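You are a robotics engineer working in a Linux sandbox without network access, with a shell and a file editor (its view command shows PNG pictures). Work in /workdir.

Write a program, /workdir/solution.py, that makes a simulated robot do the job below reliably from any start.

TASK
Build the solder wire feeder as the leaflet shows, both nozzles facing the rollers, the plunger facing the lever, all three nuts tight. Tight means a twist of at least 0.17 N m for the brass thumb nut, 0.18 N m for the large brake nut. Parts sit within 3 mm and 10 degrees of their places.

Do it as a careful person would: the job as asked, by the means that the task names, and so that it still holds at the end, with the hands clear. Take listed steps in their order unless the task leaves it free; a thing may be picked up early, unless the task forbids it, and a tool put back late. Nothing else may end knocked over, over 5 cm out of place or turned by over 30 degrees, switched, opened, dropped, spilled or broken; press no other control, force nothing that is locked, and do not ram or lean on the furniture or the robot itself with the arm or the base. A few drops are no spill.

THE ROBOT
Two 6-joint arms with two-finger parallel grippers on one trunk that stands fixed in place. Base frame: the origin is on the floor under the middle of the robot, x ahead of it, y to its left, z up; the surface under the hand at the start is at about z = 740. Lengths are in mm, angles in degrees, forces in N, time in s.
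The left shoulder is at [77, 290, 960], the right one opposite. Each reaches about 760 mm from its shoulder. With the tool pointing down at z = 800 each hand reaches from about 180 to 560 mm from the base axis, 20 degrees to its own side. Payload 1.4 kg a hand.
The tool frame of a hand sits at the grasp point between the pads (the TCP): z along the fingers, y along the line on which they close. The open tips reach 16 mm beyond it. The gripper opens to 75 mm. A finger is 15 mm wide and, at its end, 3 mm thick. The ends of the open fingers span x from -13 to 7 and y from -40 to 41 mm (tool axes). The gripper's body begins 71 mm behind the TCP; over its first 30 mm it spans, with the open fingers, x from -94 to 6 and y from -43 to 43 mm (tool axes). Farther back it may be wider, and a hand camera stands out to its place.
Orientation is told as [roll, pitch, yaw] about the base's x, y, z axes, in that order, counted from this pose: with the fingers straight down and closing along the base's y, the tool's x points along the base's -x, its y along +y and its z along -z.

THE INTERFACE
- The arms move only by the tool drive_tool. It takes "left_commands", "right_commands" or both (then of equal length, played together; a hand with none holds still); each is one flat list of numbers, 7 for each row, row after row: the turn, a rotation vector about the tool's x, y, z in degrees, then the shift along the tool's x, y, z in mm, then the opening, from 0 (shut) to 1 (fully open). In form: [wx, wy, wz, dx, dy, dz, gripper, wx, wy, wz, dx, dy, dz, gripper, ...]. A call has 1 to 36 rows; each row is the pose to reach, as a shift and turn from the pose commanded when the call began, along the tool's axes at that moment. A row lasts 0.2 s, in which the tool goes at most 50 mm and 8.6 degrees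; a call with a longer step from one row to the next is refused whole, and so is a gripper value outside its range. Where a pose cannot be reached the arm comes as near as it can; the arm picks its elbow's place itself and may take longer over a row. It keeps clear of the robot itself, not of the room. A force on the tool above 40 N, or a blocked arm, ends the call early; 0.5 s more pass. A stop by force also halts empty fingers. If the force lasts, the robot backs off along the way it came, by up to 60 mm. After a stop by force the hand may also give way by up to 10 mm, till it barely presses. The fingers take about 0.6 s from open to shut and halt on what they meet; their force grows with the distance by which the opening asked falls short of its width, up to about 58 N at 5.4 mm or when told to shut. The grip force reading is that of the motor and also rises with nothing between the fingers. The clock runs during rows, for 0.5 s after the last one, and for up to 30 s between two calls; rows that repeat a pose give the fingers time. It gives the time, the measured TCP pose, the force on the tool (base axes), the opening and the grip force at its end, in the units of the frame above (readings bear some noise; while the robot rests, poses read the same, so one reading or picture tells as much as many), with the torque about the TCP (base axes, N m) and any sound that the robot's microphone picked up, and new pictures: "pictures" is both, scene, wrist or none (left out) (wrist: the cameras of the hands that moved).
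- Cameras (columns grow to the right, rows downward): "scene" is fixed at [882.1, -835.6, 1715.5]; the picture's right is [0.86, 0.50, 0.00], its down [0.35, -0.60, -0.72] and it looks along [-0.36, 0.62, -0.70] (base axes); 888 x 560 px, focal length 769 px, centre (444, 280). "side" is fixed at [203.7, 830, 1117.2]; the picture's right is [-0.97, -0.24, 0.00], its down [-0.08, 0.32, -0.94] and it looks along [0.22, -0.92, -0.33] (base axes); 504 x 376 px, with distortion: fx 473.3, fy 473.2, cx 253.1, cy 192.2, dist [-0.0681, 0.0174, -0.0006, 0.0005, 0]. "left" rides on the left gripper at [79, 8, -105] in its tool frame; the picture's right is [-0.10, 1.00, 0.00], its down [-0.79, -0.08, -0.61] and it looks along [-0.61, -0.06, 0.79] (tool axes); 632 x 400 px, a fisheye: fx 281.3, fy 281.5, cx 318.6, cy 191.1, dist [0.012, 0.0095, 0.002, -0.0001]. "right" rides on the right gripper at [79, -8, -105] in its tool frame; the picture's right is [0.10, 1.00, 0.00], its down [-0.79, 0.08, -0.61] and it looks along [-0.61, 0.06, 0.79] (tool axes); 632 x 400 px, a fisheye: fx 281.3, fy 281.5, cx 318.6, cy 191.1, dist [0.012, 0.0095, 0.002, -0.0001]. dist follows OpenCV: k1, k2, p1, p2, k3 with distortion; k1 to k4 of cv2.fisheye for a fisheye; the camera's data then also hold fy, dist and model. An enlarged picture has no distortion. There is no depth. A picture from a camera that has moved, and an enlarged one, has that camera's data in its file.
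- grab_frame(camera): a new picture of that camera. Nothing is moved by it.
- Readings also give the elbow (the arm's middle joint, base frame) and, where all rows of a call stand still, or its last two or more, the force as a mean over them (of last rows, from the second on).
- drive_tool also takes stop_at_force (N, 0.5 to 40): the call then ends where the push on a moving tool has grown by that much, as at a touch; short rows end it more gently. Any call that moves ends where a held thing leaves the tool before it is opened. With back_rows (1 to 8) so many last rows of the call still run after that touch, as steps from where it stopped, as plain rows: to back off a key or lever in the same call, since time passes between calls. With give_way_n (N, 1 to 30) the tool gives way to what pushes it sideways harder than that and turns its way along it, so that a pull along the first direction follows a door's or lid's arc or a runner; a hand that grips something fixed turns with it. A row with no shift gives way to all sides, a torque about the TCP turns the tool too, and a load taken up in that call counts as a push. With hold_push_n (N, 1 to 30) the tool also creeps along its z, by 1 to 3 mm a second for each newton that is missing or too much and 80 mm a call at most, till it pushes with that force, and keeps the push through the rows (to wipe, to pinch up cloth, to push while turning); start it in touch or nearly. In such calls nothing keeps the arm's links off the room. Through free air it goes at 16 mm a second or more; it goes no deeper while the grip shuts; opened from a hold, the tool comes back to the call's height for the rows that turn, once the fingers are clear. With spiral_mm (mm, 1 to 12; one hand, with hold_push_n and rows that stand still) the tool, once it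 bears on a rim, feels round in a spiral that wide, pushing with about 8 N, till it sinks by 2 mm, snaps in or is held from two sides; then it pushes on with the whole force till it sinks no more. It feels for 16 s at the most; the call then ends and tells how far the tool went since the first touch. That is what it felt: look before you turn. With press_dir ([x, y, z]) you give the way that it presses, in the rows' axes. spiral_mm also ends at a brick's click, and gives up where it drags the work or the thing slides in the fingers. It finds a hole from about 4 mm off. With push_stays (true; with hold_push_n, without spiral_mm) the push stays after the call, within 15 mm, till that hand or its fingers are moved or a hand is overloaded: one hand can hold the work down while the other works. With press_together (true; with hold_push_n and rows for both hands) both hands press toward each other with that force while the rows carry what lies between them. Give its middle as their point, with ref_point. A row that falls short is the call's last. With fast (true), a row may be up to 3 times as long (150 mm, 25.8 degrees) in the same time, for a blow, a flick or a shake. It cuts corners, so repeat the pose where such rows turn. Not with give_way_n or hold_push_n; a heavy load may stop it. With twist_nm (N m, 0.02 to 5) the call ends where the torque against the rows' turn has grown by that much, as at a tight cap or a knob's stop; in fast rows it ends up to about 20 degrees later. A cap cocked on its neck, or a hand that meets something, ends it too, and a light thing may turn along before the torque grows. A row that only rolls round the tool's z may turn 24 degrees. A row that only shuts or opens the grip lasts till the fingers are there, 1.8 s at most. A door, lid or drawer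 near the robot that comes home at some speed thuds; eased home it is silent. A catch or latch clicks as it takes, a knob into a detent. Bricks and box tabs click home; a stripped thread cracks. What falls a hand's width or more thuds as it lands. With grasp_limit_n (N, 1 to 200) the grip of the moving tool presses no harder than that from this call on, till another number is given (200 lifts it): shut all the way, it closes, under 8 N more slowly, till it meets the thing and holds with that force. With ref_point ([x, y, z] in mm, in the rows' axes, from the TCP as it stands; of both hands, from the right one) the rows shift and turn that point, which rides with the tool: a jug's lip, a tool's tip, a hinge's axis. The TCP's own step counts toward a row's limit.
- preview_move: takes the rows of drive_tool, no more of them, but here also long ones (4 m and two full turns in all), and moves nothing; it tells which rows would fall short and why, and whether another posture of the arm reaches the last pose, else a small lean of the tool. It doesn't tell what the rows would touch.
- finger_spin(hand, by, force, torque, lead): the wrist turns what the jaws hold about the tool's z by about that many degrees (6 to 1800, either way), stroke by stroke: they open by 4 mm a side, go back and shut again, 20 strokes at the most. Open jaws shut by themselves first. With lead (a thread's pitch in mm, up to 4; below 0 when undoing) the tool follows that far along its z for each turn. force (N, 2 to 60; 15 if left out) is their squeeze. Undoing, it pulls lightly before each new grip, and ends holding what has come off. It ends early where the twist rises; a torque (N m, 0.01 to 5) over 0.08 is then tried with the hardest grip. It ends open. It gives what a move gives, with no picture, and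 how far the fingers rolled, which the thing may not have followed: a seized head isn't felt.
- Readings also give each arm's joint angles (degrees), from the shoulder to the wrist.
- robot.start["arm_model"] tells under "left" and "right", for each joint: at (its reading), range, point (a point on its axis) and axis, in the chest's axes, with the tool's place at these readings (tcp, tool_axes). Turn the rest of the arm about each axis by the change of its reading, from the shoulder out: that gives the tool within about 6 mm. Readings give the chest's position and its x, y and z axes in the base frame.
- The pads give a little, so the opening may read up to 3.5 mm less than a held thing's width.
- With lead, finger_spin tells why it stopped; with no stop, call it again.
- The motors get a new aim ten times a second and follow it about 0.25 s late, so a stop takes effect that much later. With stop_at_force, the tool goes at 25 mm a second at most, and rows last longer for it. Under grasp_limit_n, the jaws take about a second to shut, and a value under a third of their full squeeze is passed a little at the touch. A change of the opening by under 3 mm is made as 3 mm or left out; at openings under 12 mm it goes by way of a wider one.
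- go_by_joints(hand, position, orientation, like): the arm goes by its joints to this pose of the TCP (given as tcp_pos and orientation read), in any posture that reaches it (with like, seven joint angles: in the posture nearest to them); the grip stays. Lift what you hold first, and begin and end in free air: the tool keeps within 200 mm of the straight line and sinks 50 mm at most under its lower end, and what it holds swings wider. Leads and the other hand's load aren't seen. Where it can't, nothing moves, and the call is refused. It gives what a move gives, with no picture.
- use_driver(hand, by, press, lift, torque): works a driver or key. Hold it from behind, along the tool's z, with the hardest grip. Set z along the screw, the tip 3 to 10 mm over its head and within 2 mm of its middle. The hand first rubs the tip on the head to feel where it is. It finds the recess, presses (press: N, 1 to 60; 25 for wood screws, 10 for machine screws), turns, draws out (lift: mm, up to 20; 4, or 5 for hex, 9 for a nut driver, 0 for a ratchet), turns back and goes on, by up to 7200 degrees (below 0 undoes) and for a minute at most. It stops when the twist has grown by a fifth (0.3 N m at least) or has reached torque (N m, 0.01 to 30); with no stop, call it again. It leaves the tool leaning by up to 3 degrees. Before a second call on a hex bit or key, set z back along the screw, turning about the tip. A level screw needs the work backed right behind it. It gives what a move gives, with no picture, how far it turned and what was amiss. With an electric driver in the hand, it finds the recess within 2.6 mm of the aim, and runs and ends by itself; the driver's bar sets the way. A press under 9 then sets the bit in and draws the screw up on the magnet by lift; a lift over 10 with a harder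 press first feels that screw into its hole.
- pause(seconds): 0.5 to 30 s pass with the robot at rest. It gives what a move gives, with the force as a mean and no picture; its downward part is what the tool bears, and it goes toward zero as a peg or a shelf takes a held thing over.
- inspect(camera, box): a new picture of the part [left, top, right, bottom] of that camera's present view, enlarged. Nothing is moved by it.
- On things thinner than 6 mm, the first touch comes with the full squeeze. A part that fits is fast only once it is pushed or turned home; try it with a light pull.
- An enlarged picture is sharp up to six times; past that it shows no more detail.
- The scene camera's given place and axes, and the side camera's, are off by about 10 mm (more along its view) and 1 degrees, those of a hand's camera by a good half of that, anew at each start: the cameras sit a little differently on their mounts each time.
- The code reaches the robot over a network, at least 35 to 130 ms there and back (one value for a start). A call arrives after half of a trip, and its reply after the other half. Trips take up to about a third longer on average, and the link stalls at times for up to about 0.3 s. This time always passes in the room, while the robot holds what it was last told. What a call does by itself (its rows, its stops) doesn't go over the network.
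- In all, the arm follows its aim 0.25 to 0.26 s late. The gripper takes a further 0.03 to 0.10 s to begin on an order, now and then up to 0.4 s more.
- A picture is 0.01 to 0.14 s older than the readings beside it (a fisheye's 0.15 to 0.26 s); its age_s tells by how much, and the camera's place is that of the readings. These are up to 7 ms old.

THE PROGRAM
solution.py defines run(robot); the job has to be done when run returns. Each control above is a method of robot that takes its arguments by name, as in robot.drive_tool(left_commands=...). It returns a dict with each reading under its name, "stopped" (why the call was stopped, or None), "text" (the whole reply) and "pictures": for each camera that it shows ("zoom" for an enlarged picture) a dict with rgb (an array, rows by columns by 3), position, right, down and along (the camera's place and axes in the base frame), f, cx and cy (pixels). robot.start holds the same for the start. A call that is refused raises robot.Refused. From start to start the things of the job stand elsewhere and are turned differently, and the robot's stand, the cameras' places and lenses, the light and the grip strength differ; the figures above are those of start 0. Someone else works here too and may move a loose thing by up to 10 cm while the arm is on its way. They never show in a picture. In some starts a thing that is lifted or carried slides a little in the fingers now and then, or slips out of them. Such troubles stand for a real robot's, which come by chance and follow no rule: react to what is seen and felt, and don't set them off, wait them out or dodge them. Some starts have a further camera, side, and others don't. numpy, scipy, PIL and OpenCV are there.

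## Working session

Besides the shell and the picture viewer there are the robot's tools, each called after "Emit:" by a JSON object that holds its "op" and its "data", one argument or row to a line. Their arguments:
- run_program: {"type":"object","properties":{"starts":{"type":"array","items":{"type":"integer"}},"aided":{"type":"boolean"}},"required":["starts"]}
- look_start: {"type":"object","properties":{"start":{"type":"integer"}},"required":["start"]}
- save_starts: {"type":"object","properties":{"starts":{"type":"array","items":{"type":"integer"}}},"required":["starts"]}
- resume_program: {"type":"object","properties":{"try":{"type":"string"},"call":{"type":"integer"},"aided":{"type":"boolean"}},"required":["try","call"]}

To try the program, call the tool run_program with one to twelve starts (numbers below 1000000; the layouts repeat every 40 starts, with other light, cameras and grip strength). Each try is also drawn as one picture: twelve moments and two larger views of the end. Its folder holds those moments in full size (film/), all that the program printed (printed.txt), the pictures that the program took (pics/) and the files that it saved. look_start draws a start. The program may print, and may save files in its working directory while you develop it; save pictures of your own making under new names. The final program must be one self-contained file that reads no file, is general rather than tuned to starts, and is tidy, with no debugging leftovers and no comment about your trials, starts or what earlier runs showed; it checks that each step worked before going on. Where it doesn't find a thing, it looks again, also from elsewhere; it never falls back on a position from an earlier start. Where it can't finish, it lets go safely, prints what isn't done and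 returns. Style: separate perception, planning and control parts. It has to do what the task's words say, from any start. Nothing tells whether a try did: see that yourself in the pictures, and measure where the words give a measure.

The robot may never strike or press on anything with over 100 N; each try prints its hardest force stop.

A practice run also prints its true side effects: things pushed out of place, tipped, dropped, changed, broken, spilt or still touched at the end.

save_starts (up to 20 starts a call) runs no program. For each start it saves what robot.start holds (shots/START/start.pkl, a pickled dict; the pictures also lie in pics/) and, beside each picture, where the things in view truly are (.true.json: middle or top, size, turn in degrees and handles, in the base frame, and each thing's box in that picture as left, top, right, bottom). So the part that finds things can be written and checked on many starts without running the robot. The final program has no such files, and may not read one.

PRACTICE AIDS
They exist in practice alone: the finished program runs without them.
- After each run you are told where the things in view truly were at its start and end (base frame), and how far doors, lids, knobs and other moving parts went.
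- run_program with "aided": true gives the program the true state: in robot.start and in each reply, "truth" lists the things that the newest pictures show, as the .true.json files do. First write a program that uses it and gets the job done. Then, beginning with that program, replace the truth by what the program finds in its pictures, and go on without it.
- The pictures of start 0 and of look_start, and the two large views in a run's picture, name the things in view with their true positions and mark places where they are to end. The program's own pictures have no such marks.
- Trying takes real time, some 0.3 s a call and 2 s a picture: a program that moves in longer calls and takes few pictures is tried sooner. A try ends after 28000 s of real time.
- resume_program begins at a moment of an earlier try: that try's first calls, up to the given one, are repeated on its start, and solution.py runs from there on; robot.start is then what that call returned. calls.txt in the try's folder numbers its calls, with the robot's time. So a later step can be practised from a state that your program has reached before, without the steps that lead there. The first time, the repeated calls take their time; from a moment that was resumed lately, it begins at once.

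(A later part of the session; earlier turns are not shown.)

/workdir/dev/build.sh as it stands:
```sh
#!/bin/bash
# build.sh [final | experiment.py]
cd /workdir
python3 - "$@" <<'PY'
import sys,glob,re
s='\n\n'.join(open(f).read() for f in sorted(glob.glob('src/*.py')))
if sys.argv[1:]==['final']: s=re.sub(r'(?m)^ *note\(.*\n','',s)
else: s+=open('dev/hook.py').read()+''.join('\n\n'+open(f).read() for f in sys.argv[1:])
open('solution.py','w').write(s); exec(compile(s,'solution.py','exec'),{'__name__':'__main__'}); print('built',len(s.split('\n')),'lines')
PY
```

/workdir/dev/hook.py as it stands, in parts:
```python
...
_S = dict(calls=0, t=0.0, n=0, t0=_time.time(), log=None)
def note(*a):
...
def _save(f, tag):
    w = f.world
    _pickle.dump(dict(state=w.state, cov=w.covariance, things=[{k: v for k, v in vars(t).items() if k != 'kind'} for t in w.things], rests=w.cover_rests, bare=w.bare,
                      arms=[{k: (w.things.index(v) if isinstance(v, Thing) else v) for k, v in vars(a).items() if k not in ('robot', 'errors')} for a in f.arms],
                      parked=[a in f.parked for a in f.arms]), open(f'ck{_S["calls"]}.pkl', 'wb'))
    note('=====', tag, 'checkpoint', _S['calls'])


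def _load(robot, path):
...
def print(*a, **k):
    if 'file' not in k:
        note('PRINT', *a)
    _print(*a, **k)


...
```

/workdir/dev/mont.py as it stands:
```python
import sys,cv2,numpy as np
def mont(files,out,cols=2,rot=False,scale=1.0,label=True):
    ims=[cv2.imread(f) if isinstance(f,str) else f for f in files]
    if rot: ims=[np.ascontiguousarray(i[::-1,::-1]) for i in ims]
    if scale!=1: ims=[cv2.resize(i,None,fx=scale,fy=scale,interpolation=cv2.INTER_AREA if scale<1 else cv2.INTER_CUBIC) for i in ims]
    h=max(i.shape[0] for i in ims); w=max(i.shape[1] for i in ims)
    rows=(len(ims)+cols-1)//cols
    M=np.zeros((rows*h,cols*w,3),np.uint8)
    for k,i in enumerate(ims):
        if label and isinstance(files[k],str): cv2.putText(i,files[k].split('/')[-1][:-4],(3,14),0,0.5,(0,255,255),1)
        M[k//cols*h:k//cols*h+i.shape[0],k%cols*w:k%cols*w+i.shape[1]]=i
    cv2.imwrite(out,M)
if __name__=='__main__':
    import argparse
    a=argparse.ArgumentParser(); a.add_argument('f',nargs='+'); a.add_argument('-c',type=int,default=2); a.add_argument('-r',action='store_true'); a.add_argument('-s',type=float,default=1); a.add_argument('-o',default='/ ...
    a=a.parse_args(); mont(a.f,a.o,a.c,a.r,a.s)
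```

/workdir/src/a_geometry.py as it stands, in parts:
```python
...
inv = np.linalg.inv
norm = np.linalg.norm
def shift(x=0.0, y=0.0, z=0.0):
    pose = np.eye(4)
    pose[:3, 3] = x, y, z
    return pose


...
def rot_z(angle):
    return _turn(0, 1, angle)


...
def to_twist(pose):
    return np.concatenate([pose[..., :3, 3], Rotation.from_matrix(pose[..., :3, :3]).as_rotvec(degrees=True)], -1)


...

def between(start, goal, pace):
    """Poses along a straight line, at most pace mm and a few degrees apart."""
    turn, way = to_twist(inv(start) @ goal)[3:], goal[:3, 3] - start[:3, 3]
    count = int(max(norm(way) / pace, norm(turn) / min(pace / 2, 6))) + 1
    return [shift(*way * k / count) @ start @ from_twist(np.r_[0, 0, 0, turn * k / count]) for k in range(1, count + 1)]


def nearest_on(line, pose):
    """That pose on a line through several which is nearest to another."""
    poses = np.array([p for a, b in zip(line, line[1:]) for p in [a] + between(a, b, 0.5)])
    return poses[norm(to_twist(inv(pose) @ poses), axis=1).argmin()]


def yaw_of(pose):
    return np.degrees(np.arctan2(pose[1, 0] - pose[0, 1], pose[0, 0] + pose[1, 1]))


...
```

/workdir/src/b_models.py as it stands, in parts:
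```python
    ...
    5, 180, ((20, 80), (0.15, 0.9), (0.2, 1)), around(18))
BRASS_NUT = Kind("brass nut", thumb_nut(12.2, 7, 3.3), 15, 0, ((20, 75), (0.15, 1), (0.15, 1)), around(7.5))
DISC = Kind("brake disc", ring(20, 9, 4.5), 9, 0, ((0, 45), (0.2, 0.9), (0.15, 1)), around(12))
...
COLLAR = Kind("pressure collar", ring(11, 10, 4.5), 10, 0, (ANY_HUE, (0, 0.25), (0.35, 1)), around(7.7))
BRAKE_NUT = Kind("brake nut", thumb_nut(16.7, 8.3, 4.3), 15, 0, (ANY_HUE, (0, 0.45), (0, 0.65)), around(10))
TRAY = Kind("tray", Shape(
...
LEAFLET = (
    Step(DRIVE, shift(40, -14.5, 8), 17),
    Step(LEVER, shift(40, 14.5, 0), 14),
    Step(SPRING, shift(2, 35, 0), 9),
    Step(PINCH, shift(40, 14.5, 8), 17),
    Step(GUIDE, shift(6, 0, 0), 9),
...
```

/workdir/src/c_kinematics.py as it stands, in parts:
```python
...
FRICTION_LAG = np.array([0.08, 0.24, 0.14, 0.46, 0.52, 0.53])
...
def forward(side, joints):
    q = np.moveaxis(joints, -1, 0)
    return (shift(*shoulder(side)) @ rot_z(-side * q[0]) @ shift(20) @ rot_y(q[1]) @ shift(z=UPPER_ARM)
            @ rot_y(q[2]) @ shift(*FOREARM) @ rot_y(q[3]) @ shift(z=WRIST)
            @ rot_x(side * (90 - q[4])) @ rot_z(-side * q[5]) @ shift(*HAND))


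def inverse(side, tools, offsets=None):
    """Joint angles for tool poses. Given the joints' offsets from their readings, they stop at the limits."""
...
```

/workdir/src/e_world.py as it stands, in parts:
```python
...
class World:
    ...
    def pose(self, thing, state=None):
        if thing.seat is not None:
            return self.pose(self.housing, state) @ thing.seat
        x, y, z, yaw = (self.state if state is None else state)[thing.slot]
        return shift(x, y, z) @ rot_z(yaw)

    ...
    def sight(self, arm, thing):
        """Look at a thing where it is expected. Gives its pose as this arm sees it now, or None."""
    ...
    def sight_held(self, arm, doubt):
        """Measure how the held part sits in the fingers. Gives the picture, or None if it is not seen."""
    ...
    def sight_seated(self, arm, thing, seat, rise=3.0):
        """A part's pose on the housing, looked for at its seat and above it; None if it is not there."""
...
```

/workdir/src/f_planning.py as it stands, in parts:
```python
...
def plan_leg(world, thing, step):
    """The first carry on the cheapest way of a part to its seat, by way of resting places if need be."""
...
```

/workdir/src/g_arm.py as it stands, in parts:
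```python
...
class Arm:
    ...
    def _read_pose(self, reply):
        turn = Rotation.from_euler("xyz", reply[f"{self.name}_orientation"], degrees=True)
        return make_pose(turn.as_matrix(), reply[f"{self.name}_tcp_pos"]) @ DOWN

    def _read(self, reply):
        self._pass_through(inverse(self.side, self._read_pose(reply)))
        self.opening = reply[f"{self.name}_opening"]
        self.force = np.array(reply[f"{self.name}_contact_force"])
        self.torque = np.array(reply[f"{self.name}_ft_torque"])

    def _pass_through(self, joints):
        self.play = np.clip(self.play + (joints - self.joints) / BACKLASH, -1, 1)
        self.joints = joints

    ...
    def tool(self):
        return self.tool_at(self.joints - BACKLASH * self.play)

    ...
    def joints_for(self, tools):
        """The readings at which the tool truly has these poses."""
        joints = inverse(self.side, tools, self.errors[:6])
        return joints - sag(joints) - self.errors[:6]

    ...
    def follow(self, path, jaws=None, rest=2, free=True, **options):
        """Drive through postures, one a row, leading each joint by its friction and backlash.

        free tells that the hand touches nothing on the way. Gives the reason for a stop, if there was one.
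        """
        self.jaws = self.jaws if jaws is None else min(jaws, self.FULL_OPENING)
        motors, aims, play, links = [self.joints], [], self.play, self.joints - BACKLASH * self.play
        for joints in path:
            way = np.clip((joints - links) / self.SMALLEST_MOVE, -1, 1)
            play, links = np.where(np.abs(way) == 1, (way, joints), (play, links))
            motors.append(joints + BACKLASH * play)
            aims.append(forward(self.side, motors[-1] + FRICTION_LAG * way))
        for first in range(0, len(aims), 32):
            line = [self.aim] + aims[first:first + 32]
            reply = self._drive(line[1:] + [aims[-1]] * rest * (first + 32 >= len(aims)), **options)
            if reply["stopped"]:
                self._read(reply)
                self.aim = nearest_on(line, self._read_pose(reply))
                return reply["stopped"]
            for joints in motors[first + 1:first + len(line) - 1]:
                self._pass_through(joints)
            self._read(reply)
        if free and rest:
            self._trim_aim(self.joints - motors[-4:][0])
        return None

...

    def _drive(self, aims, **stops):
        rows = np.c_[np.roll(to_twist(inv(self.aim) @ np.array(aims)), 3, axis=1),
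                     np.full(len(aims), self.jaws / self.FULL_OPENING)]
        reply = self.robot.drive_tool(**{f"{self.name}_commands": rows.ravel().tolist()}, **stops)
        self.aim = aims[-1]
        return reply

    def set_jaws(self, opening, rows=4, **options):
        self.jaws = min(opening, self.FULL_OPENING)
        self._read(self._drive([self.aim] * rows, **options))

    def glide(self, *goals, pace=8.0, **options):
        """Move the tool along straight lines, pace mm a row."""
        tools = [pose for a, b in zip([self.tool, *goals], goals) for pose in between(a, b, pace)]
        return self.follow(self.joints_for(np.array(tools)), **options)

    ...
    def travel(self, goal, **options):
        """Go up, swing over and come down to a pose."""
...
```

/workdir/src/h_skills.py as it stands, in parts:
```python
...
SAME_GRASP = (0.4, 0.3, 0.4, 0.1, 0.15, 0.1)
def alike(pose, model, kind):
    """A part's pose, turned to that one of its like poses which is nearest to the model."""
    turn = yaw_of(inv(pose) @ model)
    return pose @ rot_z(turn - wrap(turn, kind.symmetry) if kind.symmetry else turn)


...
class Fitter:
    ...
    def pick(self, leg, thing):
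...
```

```bash
cd /workdir; d=$(ls -d runs/* | tail -1); echo $d; cut -c1-220 $d/log.txt
```

```text
runs/018_start0
[444 0s 599r] left w25 tilt10 tip[0. 0. 6.] final=True cost3.30 to[396. -10. 806.] q[ 8. 65. 52. 53. 88. -1.]->[41. 47. 72. 51. 88. -0.]
[447 556s 611r]     fit#1 sight BRASS_NUT s=0.88 n=184
[447 556s 611r] pick 0 [ 1.18 -4.84 21.76 -0.11 -0.17 -0.4 ]
[449 558s 615r]     fit#2 sight BRASS_NUT s=0.87 n=168
[449 558s 615r] pick 1 [-0.21 -1.69 -2.22  0.21 -0.03 -0.22]
[451 560s 619r]     fit#3 sight BRASS_NUT s=0.89 n=177
[451 560s 619r] pick 2 [-1.05  1.01 -1.81  0.04 -0.24  0.46]
[453 562s 624r]     fit#4 sight BRASS_NUT s=0.90 n=182
[453 562s 624r] pick 3 [ 0.42  0.35 -0.84 -0.11  0.09  0.3 ]
[454 564s 628r] closed 23.30 [-1.8 -1.  -0.1]
[456 566s 632r]     fit#5 sight_held BRASS_NUT s=0.90 n=136
[456 566s 632r] grasp [-0.67  0.1   0.61 -0.02  0.23 -0.28]
[456 566s 632r] [ inf  inf  inf  inf  inf  inf 0.41 0.19 0.16 0.12 0.09 0.07 0.05 0.03 0.02 0.01 0.   0.   0.   0.01 0.02 0.03 0.05 0.07 0.09 0.12 0.16 0.19 0.42  inf  inf  inf  inf  inf  inf]
[456 566s 632r] range -110.00 110.00
[458 571s 645r]     fit#6 sight BASE s=0.93 n=399
[459 571s 648r]     fit#7 sight_held BRASS_NUT s=0.91 n=140
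[459 571s 648r] seen [-0.82  1.79 15.8   0.25 -0.26 -0.  ]
[460 574s 652r]  hover [-0.8  -0.08  9.6   0.44  0.17  0.3 ]
[461 575s 656r]  hover [-0.38 -0.7  10.3   0.25  0.05  0.27]
[462 576s 659r]  hover [-0.28 -1.07 10.32  0.03  0.05  0.24]
[463 577s 664r]  hover [-0.14 -0.62 10.45 -0.27  0.15  0.19]
[464 578s 668r] plunge [-0.07 -0.39  8.17 -0.56  0.25  0.13] [ 2.3 -1.5 11.9]
[465 578s 670r]     fit#8 sight BASE s=0.91 n=405
[466 578s 674r]     fit#9 sight_held BRASS_NUT s=0.89 n=138
[466 578s 674r] seen [ 0.76 -1.27  9.76 -0.72  0.46 -0.  ]
[466 578s 674r] ===== on the stud checkpoint 466
[467 581s 681r] turn 40.00 None [-0.82  0.95 10.18] -38.46 [-4.3  3.3  0.2] [-0.03  0.19] 23.30
[468 582s 686r] turn 80.00 None [0.14 1.85 8.67] -78.38 [ 2.2 -1.2  5.5] [-0.06 -0.1 ] 23.30
[469 584s 691r] turn 120.00 None [0.84 1.79 9.22] -118.44 [ 4.  -2.7  4.6] [-0.08 -0.03] 23.30
[470 586s 697r] turn 160.00 None [1.31 0.96 9.26] -158.34 [-3.5  5.6 -2.8] [-0.05 -0.2 ] 23.30
[471 587s 703r] turn 200.00 None [ 1.08 -0.09  9.05] 161.71 [1.4 3.4 3.2] [-0.01 -0.06] 23.30
[472 588s 707r] turn 216.00 None [ 1.36 -0.53  8.97] 145.69 [3.7 0.  2.9] [-0.01  0.09] 23.30
[474 590s 712r]     fit#10 sight BASE s=0.84 n=448
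[475 590s 715r]     fit#11 sight_seated BRASS_NUT s=0.78 n=149
[475 590s 715r] nut at [-0.72 -1.21  6.87  0.11 -0.19  0.15]
[476 592s 717r] back 180.00 None [0.99 1.11 9.86] 179.95 [ 1.4 -0.3 -0.1] [0.02 0.08]
[477 594s 718r] back 140.00 None [ 1.05 -0.18  8.56] -140.04 [ 0.8 -0.8 -0.5] [0.   0.03]
[478 596s 720r] back 100.00 None [0.58 0.64 8.41] -100.23 [-1.3 -0.5 -1.1] [0.07 0.03]
[479 598s 722r] back 60.00 None [-0.19  0.37  9.88] -60.22 [ 4.2 -4.2  0.2] [ 0.04 -0.17]
[480 600s 724r] back 20.00 None [-0.07 -0.72 11.02] -19.90 [-0.1  0.   0. ] [0.03 0.03]
[481 601s 725r] back 4.00 None [-0.55  1.04  9.21] -3.67 [ 4.2 -3.2 -0.5] [ 0.03 -0.2 ]
[482 603s 731r] shut 23.70 16.30
[483 605s 739r] turn 40.00 None [-0.83  0.82  8.88] -38.25 [ 0.9 -1.4 -0.2] [-0.04 -0.11] 23.70
[484 607s 743r] turn 80.00 None [-0.21  2.01  8.88] -78.25 [-1.9  0.9 -0.3] [-0.07 -0.05] 23.70
[485 608s 748r] turn 120.00 None [1.06 1.63 9.06] -118.30 [ 1.6 -0.6  1.9] [-0.08 -0.05] 23.70
[486 610s 754r] turn 160.00 None [2.31 0.37 9.01] -158.36 [ 4.2 -2.6  3.5] [-0.06  0.12] 23.70
[487 611s 759r] turn 200.00 None [ 1.76 -0.85  9.04] 161.67 [-0.3  1.8 -0.4] [ 0.03 -0.03] 23.70
[488 612s 763r] turn 216.00 None [ 1.69 -1.14  8.73] 145.10 [ 4.2 -2.   2. ] [-0.06  0.12] 23.70
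[490 614s 768r]     fit#12 sight BASE s=0.85 n=460
[491 614s 770r]     fit#13 sight_seated BRASS_NUT s=0.82 n=166
[491 614s 770r] nut at [-0.78 -1.23  6.37  0.18 -0.17 -0.05]
[492 617s 772r] back 180.00 None [ 0.31 -0.78  8.48] -179.94 [-1.9  2.5 -0.7] [ 0.05 -0.07]
[493 618s 774r] back 140.00 None [-0.07 -1.08  8.76] -140.18 [ 1.  -2.7  0.9] [0.06 0.06]
[494 620s 776r] back 100.00 None [-0.02 -0.12  8.85] -100.07 [-1.5  1.3 -0.2] [0.04 0.06]
[495 622s 777r] back 60.00 None [1.03 2.21 7.43] -59.87 [-1.2  0.7 -2.2] [0.02 0.06]
[496 624s 779r] back 20.00 None [ 0.58 -0.96  9.98] -19.98 [-2.7  1.4 -0.4] [0.03 0.16]
[497 625s 780r] back 4.00 None [-1.67 -0.04  8.88] -4.10 [ 1.1 -0.2  1.2] [ 0.03 -0.01]
[498 627s 786r] shut 23.70 11.00
[499 629s 793r] turn 40.00 None [-1.53  0.99  9.66] -38.41 [-5.3  4.1  0.2] [-0.06  0.22] 23.70
[500 631s 798r] turn 80.00 None [-0.27  2.04  9.1 ] -78.42 [-4.3  3.6  1.8] [-0.07  0.05] 23.70
[501 632s 803r] turn 120.00 None [1.66 2.07 9.22] -118.39 [1.  0.1 2.3] [-0.06 -0.02] 23.70
[502 634s 808r] turn 160.00 None [2.78 0.35 9.84] -158.19 [ 3.1 -2.3  2.5] [-0.02  0.11] 23.70
[503 635s 813r] turn 200.00 None [ 2.01 -1.16  9.25] 161.95 [1.6 0.3 1.7] [-0.03  0.02] 23.70
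[504 636s 818r] turn 216.00 None [ 2.19 -1.44  9.06] 145.84 [1.7 0.3 0.9] [-0.04 -0.01] 23.70
[506 638s 822r]     fit#14 sight BASE s=0.84 n=454
[507 638s 824r]     fit#15 sight_seated BRASS_NUT s=0.80 n=153
[507 638s 824r] nut at [-0.82 -1.28  5.78  0.11 -0.16 -0.19]
[508 640s 826r] back 180.00 None [ 0.55 -0.43  8.12] 179.89 [ 2.4 -2.   0.8] [0.04 0.17]
[509 642s 828r] back 140.00 None [ 0.43 -0.36  8.91] -139.83 [-1.5  1.2  1.1] [ 0.01 -0.04]
[510 644s 829r] back 100.00 None [-0.66 -1.72  8.74] -100.33 [-3.8  2.4 -0.2] [0.07 0.08]
[511 646s 831r] back 60.00 None [0.75 0.68 8.28] -59.96 [ 1.1 -1.4 -1.8] [ 0.02 -0.05]
[512 648s 833r] back 20.00 None [-0.7  -0.3  10.16] -19.97 [ 0.9 -1.2  1.6] [ 0.03 -0.03]
[513 649s 834r] back 4.00 None [-0.99 -0.49  8.65] -4.01 [ 0.2 -0.3 -0.2] [0.06 0.05]
[514 651s 840r] shut 23.70 15.20
[514 651s 840r] ===== three strokes checkpoint 514
[515 690s 932r]   TEXT finger_spin fingers rolled: 262.0 | strokes: 6 | stopped: the arm has no room for the strokes
[515 690s 932r] t: 690.0
left_tcp_pos: [401.2, -6.1, 834.1]
left_orientation: [-8.3, 3.0, -166.7]
left_contact_force: [-2.7, 4.4, 0.4]
left_ft_torque: [-0.06, -0.07, -0.01]
left_opening: 24.4
left_finger_force: 10.0
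left_joint angles: [49.1, 48.0, 0.0, 71.2, 66.8, 96.5, -117.0]
left_elbow: [201.2, 137.1, 1137.0]
right_tcp_pos: [236.7, -503.0, 980.2]
right_orientation: [1.9, -2.5, -50.2]
right_contact_force: [0.6, 0.1, -0.3]
right_ft_torque: [-0.04, 0.03, -0.02]
right_opening: 59.9
right_finger_force: 0.0
right_joint angles: [-50.1, 6.6, 0.0, 97.2, 73.6, 88.1, 0.1]
right_elbow: [92.0, -339.0, 1222.0]
chest position: [-0.1, -0.0, 959.9]
chest axes: [[1.0, 0.0, 0.0], [0.0, 1.0, 0.0], [0.0, 0.0, 1.0]]
fingers rolled: 262.0
strokes: 6
stopped: the arm has no room for the strokes
[516 690s 935r]     fit#16 sight BASE s=0.79 n=418
[517 690s 938r]     fit#17 sight_seated BRASS_NUT s=0.75 n=122
[517 690s 938r] nut at [-0.96 -0.28  5.34  0.31 -0.51  0.36]
[517 690s 938r] END
```

```bash
cd /workdir; python3 dev/mont.py runs/018_start0/fits/00{4,8,9}.jpg runs/018_start0/fits/01{0,1,7}.jpg -c 3 -s 0.9; python3 -c "
import json
d=json.load(open('shots/0/pics/000_scene.true.json'))
for t in (d if isinstance(d,list) else d['things']): print({k:v for k,v in t.items() if k!='box'})"
```

```text
{'name': 'feeder housing', 'centre': [373.0, -12.0, 787.0], 'size': [250.0, 104.0, 94.0], 'yaw': 158.0, 'tilt': 0, 'foot_top_z': [740.0, 834.0]}
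{'name': 'drive roller', 'centre': [333.0, -257.0, 751.0], 'size': [28.0, 28.0, 14.0], 'yaw': -82.0, 'tilt': 0, 'foot_top_z': [744.0, 758.0]}
{'name': 'pinch lever', 'centre': [452.0, -276.0, 756.0], 'size': [100.0, 14.0, 25.0], 'yaw': -82.0, 'tilt': 0, 'foot_top_z': [744.0, 769.0]}
{'name': 'pinch roller', 'centre': [341.0, -316.0, 751.0], 'size': [27.0, 27.0, 14.0], 'yaw': -82.0, 'tilt': 0, 'foot_top_z': [744.0, 758.0]}
{'name': 'spring block', 'centre': [465.0, -390.0, 754.0], 'size': [22.0, 19.0, 20.0], 'yaw': -82.0, 'tilt': 0, 'foot_top_z': [744.0, 764.0]}
{'name': 'wire guide', 'centre': [396.0, -253.0, 755.0], 'size': [30.0, 12.0, 22.0], 'yaw': 8.0, 'tilt': 0, 'foot_top_z': [744.0, 766.0]}
{'name': 'wire guide', 'centre': [405.0, -322.0, 755.0], 'size': [30.0, 12.0, 22.0], 'yaw': 8.0, 'tilt': 0, 'foot_top_z': [744.0, 766.0]}
{'name': 'spacer sleeve', 'centre': [349.0, -375.0, 757.0], 'size': [15.0, 15.0, 27.0], 'yaw': -82.0, 'tilt': 0, 'foot_top_z': [744.0, 771.0]}
{'name': 'spacer sleeve', 'centre': [355.0, -420.0, 757.0], 'size': [15.0, 15.0, 27.0], 'yaw': -82.0, 'tilt': 0, 'foot_top_z': [744.0, 771.0]}
{'name': 'amber roller cover', 'centre': [564.0, -52.0, 754.0], 'size': [158.0, 56.0, 5.0], 'yaw': -94.0, 'tilt': 0, 'foot_top_z': [752.0, 757.0]}
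{'name': 'brake disc', 'centre': [450.0, 274.0, 748.0], 'size': [40.0, 40.0, 9.0], 'yaw': -81.0, 'tilt': 0, 'foot_top_z': [744.0, 753.0]}
{'name': 'small solder spool', 'centre': [538.0, 357.0, 760.0], 'size': [52.0, 52.0, 32.0], 'yaw': -81.0, 'tilt': 0, 'foot_top_z': [744.0, 776.0]}
{'name': 'pressure collar', 'centre': [461.0, 205.0, 749.0], 'size': [22.0, 22.0, 10.0], 'yaw': -81.0, 'tilt': 0, 'foot_top_z': [744.0, 754.0]}
{'name': 'brass thumb nut', 'centre': [551.0, 275.0, 751.0], 'size': [25.0, 25.0, 15.0], 'yaw': 99.0, 'tilt': 0, 'foot_top_z': [744.0, 759.0]}
{'name': 'brass thumb nut', 'centre': [561.0, 216.0, 751.0], 'size': [25.0, 25.0, 15.0], 'yaw': 99.0, 'tilt': 0, 'foot_top_z': [744.0, 759.0]}
{'name': 'large brake nut', 'centre': [439.0, 343.0, 751.0], 'size': [34.0, 34.0, 15.0], 'yaw': 99.0, 'tilt': 0, 'foot_top_z': [744.0, 759.0]}
```

View /workdir/dev/m.png

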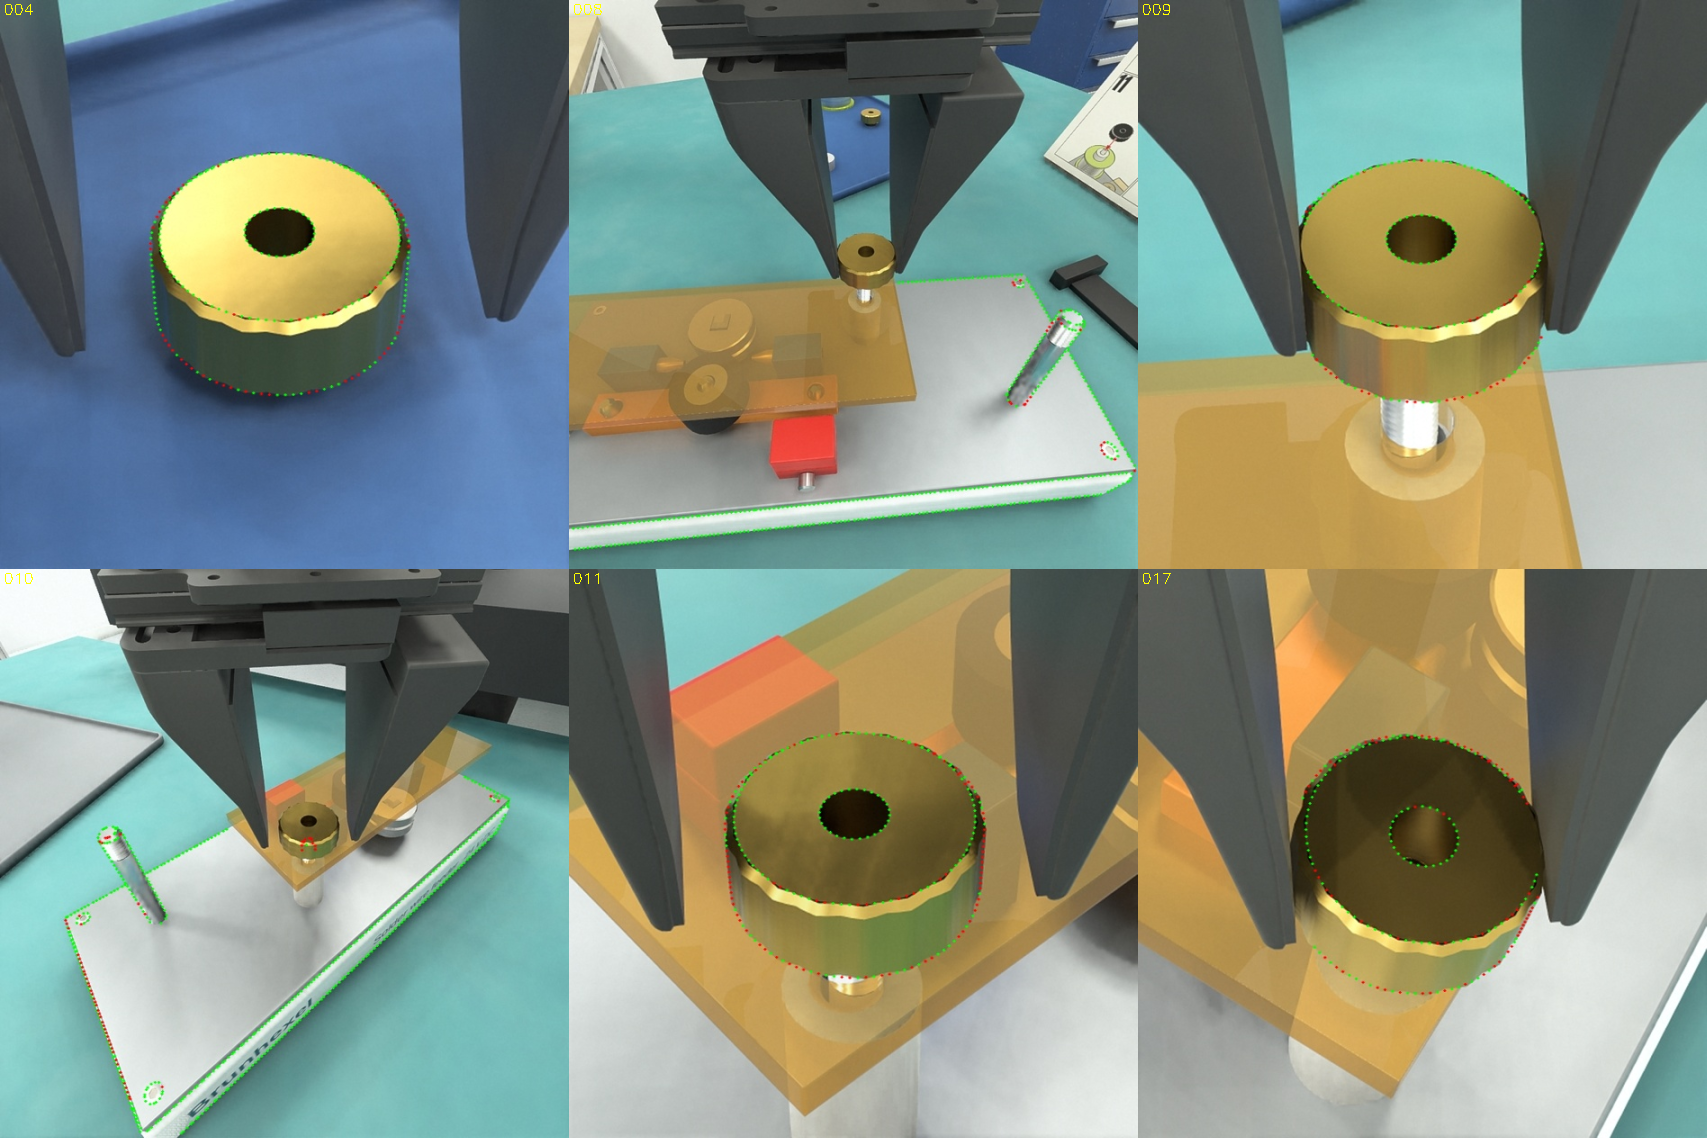

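```bash
cd /workdir; sed -i 's/thumb_nut(12.2, 7, 3.3)/thumb_nut(12.36, 7, 3.35)/; s/thumb_nut(16.7, 8.3, 4.3)/thumb_nut(16.8, 8.3, 4.35)/' src/b_models.py
cat > dev/x2.py <<'EOF'
def tq(arm):
    T=forward(arm.side,arm.joints)
    return np.array([arm.torque@T[:3,2], arm.torque[2],(arm.torque+np.cross(T[:3,0]*.04375,arm.force))@T[:3,2]])

def experiment(robot):
    f=_load(robot,'/workdir/runs/014_start0/ck444.pkl'); w=f.world
    step=LEAFLET[9]; thing=[p for p in w.parts if p.kind is BRASS_NUT][0]
    leg=plan_leg(w,thing,step); arm=leg.arm; note(leg)
    f.pick(leg,thing)
    lo,hi=-105,105
    leg.end=leg.end@rot_z(hi); span=hi-lo
    arm.travel(shift(z=step.entry+8)@leg.end@inv(arm.grasp))
    for k in range(4):
        h=w.sight(arm,w.housing); w.sight_held(arm,SAME_GRASP)
        seat=alike(h@step.seat,arm.tool@arm.grasp,step.kind)
        err=lambda: to_twist(inv(seat)@arm.tool@arm.grasp)
        note('seen',err())
        for j in range(3):
            arm.glide(seat@shift(z=step.entry+3)@inv(arm.grasp)); note(' hover',err())
            if norm(err()[:2])<.7: break
        arm.glide(seat@shift(z=step.entry-4)@inv(arm.grasp),pace=10,free=False); note('plunge',err(),arm.force)
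        if norm(err()[:2])<.7: break
        arm.glide(seat@shift(z=step.entry+6)@inv(arm.grasp))
    z=err()[2]
    def turn(a,b,z0,z1,pace,**k):
        n=int(abs(b-a)/pace)+1
        return arm.follow(arm.joints_for(np.array([seat@shift(z=z0+(z1-z0)*s)@rot_z(-a-(b-a)*s)@inv(arm.grasp) for s in np.arange(1,n+1)/n])),fast=pace>8,**k)
    ang=lambda: (-yaw_of(inv(seat)@arm.tool@arm.grasp)+20)%360-20
    def see():
        seen=w.sight_seated(arm,thing,step.seat,9); note('nut at',None if seen is None else to_twist(inv(step.seat)@seen),w.pose(w.housing)[:2,3],yaw_of(w.pose(w.housing)))
        return (inv(step.seat)@seen)[2,3]
    for n in range(18):
        sp=span if n else 45; pace=(8,14,20)[n%3]
        s=turn(0,sp,z-2*(n==0),z-sp/360-2*(n==0),pace,free=False,rest=0,twist_nm=.12)
        note('turn',n,pace,s,err()[:3],ang(),arm.force,tq(arm),arm.opening)
        z=max(z-ang()/360,0)
        arm.set_jaws(37,1); arm.held=None
        if n<5 or s: z=see()
        turn(ang(),0,z,z,pace,rest=1); note('back',err()[:3],ang(),arm.opening)
        arm.set_jaws(0,1,grasp_limit_n=12); note('shut',arm.opening,_S['last'][arm.name+'_finger_force'],tq(arm))
        if s and z<1.2: break
    _save(f,'down')
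    a=0
    for grip in (12,20,30,60):
        arm.set_jaws(0,1,grasp_limit_n=grip)
        for k in range(9):
            a+=2
            arm._read(arm._drive([forward(arm.side,arm.joints_for(seat@shift(z=z)@rot_z(-a)@inv(arm.grasp)))]*3))
            note('tighten',grip,a,ang(),tq(arm),arm.force,arm.opening,_S['last'][arm.name+'_finger_force'])
    arm.set_jaws(37,1); see()
EOF
dev/build.sh dev/x2.py
```

```text
built 1531 lines
```

Emit:
{"op": "resume_program", "data": {
  "try": "014_start0",
  "call": 444
}}

```text
start 0: the program crashed; ended at 600 s after 44 calls; force stops 0; side effects: none; picture: runs/019_start0/film.png
truly, at the start (base frame, mm): feeder housing middle [373.0, -12.0, 787.0], turned 158.0 degrees; drive roller middle [333.0, -257.0, 751.0], turned -82.0 degrees; pinch lever middle [452.0, -276.0, 756.0], turned -82.0 degrees; pinch roller middle [341.0, -316.0, 751.0], turned -82.0 degrees; spring block middle [465.0, -390.0, 754.0], turned -82.0 degrees; wire guide middle [396.0, -253.0, 755.0], turned 8.0 degrees; wire guide middle [405.0, -322.0, 755.0], turned 8.0 degrees; spacer sleeve middle [349.0, -375.0, 757.0], turned -82.0 degrees; spacer sleeve middle [355.0, -420.0, 757.0], turned -82.0 degrees; amber roller cover middle [564.0, -52.0, 754.0], turned -94.0 degrees; brake disc middle [450.0, 274.0, 748.0], turned -81.0 degrees; small solder spool middle [538.0, 357.0, 760.0], turned -81.0 degrees; pressure collar middle [461.0, 205.0, 749.0], turned -81.0 degrees; brass thumb nut middle [551.0, 275.0, 751.0], turned 99.0 degrees; brass thumb nut middle [561.0, 216.0, 751.0], turned 99.0 degrees; large brake nut middle [439.0, 343.0, 751.0], turned 99.0 degrees
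truly, at the end (base frame, mm): feeder housing middle [373.0, -12.0, 787.0], turned 158.0 degrees; pinch lever middle [330.0, -10.0, 786.0], turned -21.0 degrees; pinch roller middle [331.0, -10.0, 789.0], turned -24.0 degrees; spring block middle [357.0, -46.0, 784.0], turned -22.0 degrees; wire guide middle [308.0, 14.0, 785.0], turned -22.0 degrees; wire guide middle [363.0, -8.0, 785.0], turned 158.0 degrees; spacer sleeve middle [268.0, 11.0, 787.0], turned -5.0 degrees; spacer sleeve middle [402.0, -4.0, 787.0], turned -24.0 degrees; amber roller cover middle [335.0, 3.0, 803.0], turned 158.0 degrees; brake disc middle [450.0, 274.0, 748.0], turned -81.0 degrees; small solder spool middle [538.0, 357.0, 760.0], turned -81.0 degrees; pressure collar middle [461.0, 205.0, 749.0], turned -81.0 degrees; brass thumb nut middle [551.0, 275.0, 751.0], turned 99.0 degrees; brass thumb nut middle [402.0, -4.0, 819.0], turned 128.0 degrees; large brake nut middle [439.0, 343.0, 751.0], turned 99.0 degrees; cover rest middle [564.0, -52.0, 746.0], turned -94.0 degrees
Traceback (most recent call last):
  File "solution.py", line 1474, in run
    (experiment if 'experiment' in globals() else _run)(_Robot(robot))
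    ~~~~~~~~~~~~~~~~~~~~~~~~~~~~~~~~~~~~~~~~~~~~~~~~~~~^^^^^^^^^^^^^^^
  File "solution.py", line 1519, in experiment
    turn(ang(),0,z,z,pace,rest=1); note('back',err()[:3],ang(),arm.opening)
    ~~~~^^^^^^^^^^^^^^^^^^^^^^^^^
  File "solution.py", line 1507, in turn
    return arm.follow(arm.joints_for(np.array([seat@shift(z=z0+(z1-z0)*s)@rot_z(-a-(b-a)*s)@inv(arm.grasp) for s in np.arange(1,n+1)/n])),fast=pace>8,**k)
           ~~~~~~~~~~^^^^^^^^^^^^^^^^^^^^^^^^^^^^^^^^^^^^^^^^^^^^^^^^^^^^^^^^^^^^^^^^^^^^^^^^^^^^^^^^^^^^^^^^^^^^^^^^^^^^^^^^^^^^^^^^^^^^^^^^^^^^^^^^^^^^^
  File "solution.py", line 1132, in follow
    reply = self._drive(line[1:] + [aims[-1]] * rest * (first + 32 >= len(aims)), **options)
  File "solution.py", line 1154, in _drive
    reply = self.robot.drive_tool(**{f"{self.name}_commands": rows.ravel().tolist()}, **stops)
  File "solution.py", line 1390, in call
    r = getattr(s.r, n)(**k)
Refused: row 1 steps farther than a row can; nothing moved
```

```bash
cd /workdir; d=$(ls -d runs/* | tail -1); echo $d; grep -v "fit#" $d/log.txt | cut -c1-200
```

```text
runs/019_start0
[444 0s 2r] left w25 tilt10 tip[0. 0. 6.] final=True cost3.30 to[396. -10. 806.] q[ 8. 65. 52. 53. 88. -1.]->[41. 47. 72. 51. 88. -0.]
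[447 556s 15r] pick 0 [ 0.5  -5.38 23.51 -0.16 -0.13 -0.1 ]
[449 558s 19r] pick 1 [-0.66 -3.35 -1.93  0.7  -0.2  -0.3 ]
[451 560s 23r] pick 2 [-1.52  1.35 -2.61  0.04 -0.25 -0.11]
[453 562s 27r] pick 3 [-1.82 -0.04 -1.87  0.05 -0.15  0.07]
[455 563s 30r] pick 4 [ 2.46 -0.09  1.43  0.05  0.23  0.08]
[457 567s 37r] closed 23.30 [ 6.6 -1.5  0.3]
[459 569s 43r] grasp [-0.09  0.02  0.81  0.24  0.05 -0.12]
[462 574s 62r] seen [-3.3  -1.51 16.16  0.38 -0.31  0.  ]
[463 576s 65r]  hover [-1.52 -1.19 12.17 -0.03  0.39  0.17]
[464 577s 68r]  hover [-0.27 -1.57 12.   -0.13  0.09  0.07]
[465 579s 72r]  hover [ 0.31  0.86 10.17  0.01  0.06  0.07]
[466 580s 76r] plunge [ 0.46  1.17  8.09 -0.18  0.08  0.07] [ 1.8 -2.  11.3]
[469 581s 85r] seen [ 2.5   1.46 12.35  0.13  0.12 -0.  ]
[470 583s 88r]  hover [-0.63 -0.11 12.24 -0.01  0.01  0.1 ]
[471 584s 91r] plunge [0.69 1.12 7.82 0.24 0.   0.15] [-0.2 -0.7  7.9]
[474 586s 100r] seen [-0.87  0.14 15.37 -0.    0.22  0.  ]
[475 587s 103r]  hover [-0.13 -0.63 10.7  -0.29 -0.08 -0.05]
[476 589s 107r] plunge [-0.85 -0.19  5.66  0.16  0.22  0.03] [-2.8  1.6  6.1]
[479 590s 118r] seen [ 0.6   0.58 13.38  0.03 -0.02  0.  ]
[480 592s 123r]  hover [-0.63  0.53 10.49 -0.12  0.02 -0.15]
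[481 593s 126r]  hover [ 0.55 -0.45 11.39  0.05 -0.02  0.01]
[482 594s 128r]  hover [-0.21 -0.11 11.51  0.04 -0.02 -0.09]
[483 596s 132r] plunge [-0.21 -0.13  5.46 -0.01 -0.01 -0.09] [ 2.9 -2.5  9. ]
[484 598s 141r] turn 0 8 None [-0.29  0.85  4.81] 43.60 [-0.9  0.6  6.4] [-0.03  0.06  0.01] 23.30
[487 599s 148r] nut at [ 0.41  0.06  6.04 -0.09  0.03  0.11] [367.71 -18.01] 157.32
[488 599s 148r] Traceback (most recent call last):
  File "solution.py", line 1474, in run
    (experiment if 'experiment' in globals() else _run)(_Robot(robot))
    ~~~~~~~~~~~~~~~~~~~~~~~~~~~~~~~~~~~~~~~~~~~~~~~~~~~^^^^^^^^^^^^^^^
  File "solution.py", line 1519, in experiment
    turn(ang(),0,z,z,pace,rest=1); note('back',err()[:3],ang(),arm.opening)
    ~~~~^^^^^^^^^^^^^^^^^^^^^^^^^
  File "solution.py", line 1507, in turn
    return arm.follow(arm.joints_for(np.array([seat@shift(z=z0+(z1-z0)*s)@rot_z(-a-(b-a)*s)@inv(arm.grasp) for s in np.arange(1,n+1)/n])),fast=pace>8,**k)
           ~~~~~~~~~~^^^^^^^^^^^^^^^^^^^^^^^^^^^^^^^^^^^^^^^^^^^^^^^^^^^^^^^^^^^^^^^^^^^^^^^^^^^^^^^^^^^^^^^^^^^^^^^^^^^^^^^^^^^^^^^^^^^^^^^^^^^^^^^^^^^^^
  File "solution.py", line 1132, in follow
    reply = self._drive(line[1:] + [aims[-1]] * rest * (first + 32 >= len(aims)), **options)
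  File "solution.py", line 1154, in _drive
    reply = self.robot.drive_tool(**{f"{self.name}_commands": rows.ravel().tolist()}, **stops)
  File "solution.py", line 1390, in call
    r = getattr(s.r, n)(**k)
           ~~~~~~~~~~~~^^
Refused: row 1 steps farther than a row can; nothing moved
```

```bash
cd /workdir; python3 - <<'EOF'
s=open('src/g_arm.py').read()
a=s.index('        for first in range(0, len(aims), 32):'); b=s.index('    def _drive(')
s=s[:a]+'''        most = 25 if options.get("fast") else 8.4
        aims = [row for a, b in zip([self.aim] + aims, aims) for row in between(a, b, 48, most)]
        for first in range(0, len(aims), 32):
            line = [self.aim] + aims[first:first + 32]
            reply = self._drive(line[1:] + [aims[-1]] * rest * (first + 32 >= len(aims)), **options)
            if reply["stopped"]:
                self._read(reply)
                self.aim = nearest_on(line, self._read_pose(reply))
                return reply["stopped"]
        for joints in motors[:-1]:
            self._pass_through(joints)
        self._read(reply)
        if free and rest:
            self._trim_aim(self.joints - motors[-4:][0])
        return None

    def _trim_aim(self, moved):
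        """The motors' aim wanders; what friction does not explain of their lag is put down to that."""
        aimed = inverse(self.side, self.aim)
        lag = aimed - self.joints
        lag -= np.where(np.abs(moved) > 0.15, FRICTION_LAG * np.sign(moved), np.clip(lag, -FRICTION_LAG, FRICTION_LAG))
        wander = norm((forward(self.side, aimed - lag) - self.aim)[:3, 3])
        self.aim = forward(self.side, aimed - np.interp(wander, (1.2, 3), (0.45, 0.95)) * lag)

'''+s[b:]
open('src/g_arm.py','w').write(s)
s=open('src/a_geometry.py').read()
s=s.replace('''def between(start, goal, pace):
    """Poses along a straight line, at most pace mm and a few degrees apart."""''','''def between(start, goal, pace, turn_pace=None):
    """Poses along a straight line, at most so many mm and degrees apart."""''').replace("norm(turn) / min(pace / 2, 6))","norm(turn) / (turn_pace or min(pace / 2, 6)))")
open('src/a_geometry.py','w').write(s)
s=open('dev/x2.py').read()
s=s.replace("        if norm(err()[:2])<.7: break\n        arm.glide(seat@shift(z=step.entry+6)","        if err()[2]<6.9: break\n        arm.glide(seat@shift(z=step.entry+6)")
open('dev/x2.py','w').write(s)
EOF
dev/build.sh dev/x2.py; cd dev; python3 - <<'EOF'
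from common import *
for n in (66,109,153,245,339,422,444):
    d=pickle.load(open(f'/workdir/runs/014_start0/ck{n}.pkl','rb')); s=d['state']; print(n,s[:6],s[12:18],s[24:28],np.sqrt(np.diag(d['cov']))[[0,12,24,25]])
EOF
```

```text
built 1534 lines
66 [ 0.8   0.02 -0.29 -0.21  2.02  0.5 ] [-0.08  0.1  -0.17  2.25  1.81 -1.08] [367.92 -14.95 774.07 158.94] [0.56 0.57 3.09 3.29]
109 [ 0.78  0.02 -0.3  -0.21  2.02  0.51] [-0.03  0.5  -0.54  2.48  1.93 -1.17] [368.36 -14.79 774.07 159.09] [0.56 0.57 3.04 3.27]
153 [ 0.82  0.01 -0.3  -0.2   2.02  0.49] [ 0.01  0.56 -0.54  2.58  2.03 -0.68] [367.21 -14.7  774.14 158.61] [0.56 0.57 3.01 3.25]
245 [ 0.9  -0.   -0.29 -0.19  2.01  0.49] [ 0.06  0.26 -0.16  2.42  2.15 -0.3 ] [365.71 -16.12 774.23 158.31] [0.56 0.57 3.   3.2 ]
339 [ 0.88 -0.01 -0.29 -0.19  2.02  0.49] [ 0.07  0.28 -0.35  2.54  2.09 -0.28] [366.22 -14.75 774.24 158.31] [0.56 0.57 2.97 3.21]
422 [ 0.95 -0.01 -0.29 -0.18  2.01  0.48] [0.09 0.16 0.   2.4  2.07 0.05] [365.47 -15.65 774.29 157.9 ] [0.56 0.57 2.92 3.18]
444 [ 1.69 -0.09 -0.16 -0.2   2.    0.37] [-0.14  0.16 -0.06  2.42  2.09  0.08] [366.88 -17.11 774.29 157.59] [0.32 0.37 1.93 2.18]
```

Emit:
{"op": "resume_program", "data": {
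  "try": "014_start0",
  "call": 444
}}

```text
start 0: the program ran to its end; ended at 792 s after 137 calls; force stops 0; side effects: none; picture: runs/020_start0/film.png
truly, at the start (base frame, mm): feeder housing middle [373.0, -12.0, 787.0], turned 158.0 degrees; drive roller middle [333.0, -257.0, 751.0], turned -82.0 degrees; pinch lever middle [452.0, -276.0, 756.0], turned -82.0 degrees; pinch roller middle [341.0, -316.0, 751.0], turned -82.0 degrees; spring block middle [465.0, -390.0, 754.0], turned -82.0 degrees; wire guide middle [396.0, -253.0, 755.0], turned 8.0 degrees; wire guide middle [405.0, -322.0, 755.0], turned 8.0 degrees; spacer sleeve middle [349.0, -375.0, 757.0], turned -82.0 degrees; spacer sleeve middle [355.0, -420.0, 757.0], turned -82.0 degrees; amber roller cover middle [564.0, -52.0, 754.0], turned -94.0 degrees; brake disc middle [450.0, 274.0, 748.0], turned -81.0 degrees; small solder spool middle [538.0, 357.0, 760.0], turned -81.0 degrees; pressure collar middle [461.0, 205.0, 749.0], turned -81.0 degrees; brass thumb nut middle [551.0, 275.0, 751.0], turned 99.0 degrees; brass thumb nut middle [561.0, 216.0, 751.0], turned 99.0 degrees; large brake nut middle [439.0, 343.0, 751.0], turned 99.0 degrees
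truly, at the end (base frame, mm): feeder housing middle [373.0, -12.0, 787.0], turned 158.0 degrees; pinch lever middle [331.0, -10.0, 786.0], turned -21.0 degrees; pinch roller middle [331.0, -10.0, 789.0], turned -24.0 degrees; spring block middle [357.0, -46.0, 784.0], turned -22.0 degrees; wire guide middle [308.0, 14.0, 785.0], turned -22.0 degrees; wire guide middle [363.0, -8.0, 785.0], turned 158.0 degrees; spacer sleeve middle [268.0, 11.0, 787.0], turned -5.0 degrees; spacer sleeve middle [402.0, -4.0, 787.0], turned -24.0 degrees; amber roller cover middle [335.0, 3.0, 803.0], turned 158.0 degrees; brake disc middle [450.0, 274.0, 748.0], turned -81.0 degrees; small solder spool middle [538.0, 357.0, 760.0], turned -81.0 degrees; pressure collar middle [461.0, 205.0, 749.0], turned -81.0 degrees; brass thumb nut middle [551.0, 275.0, 751.0], turned 99.0 degrees; brass thumb nut middle [402.0, -4.0, 813.0], turned 135.0 degrees; large brake nut middle [439.0, 343.0, 751.0], turned 99.0 degrees; cover rest middle [564.0, -52.0, 746.0], turned -94.0 degrees
```

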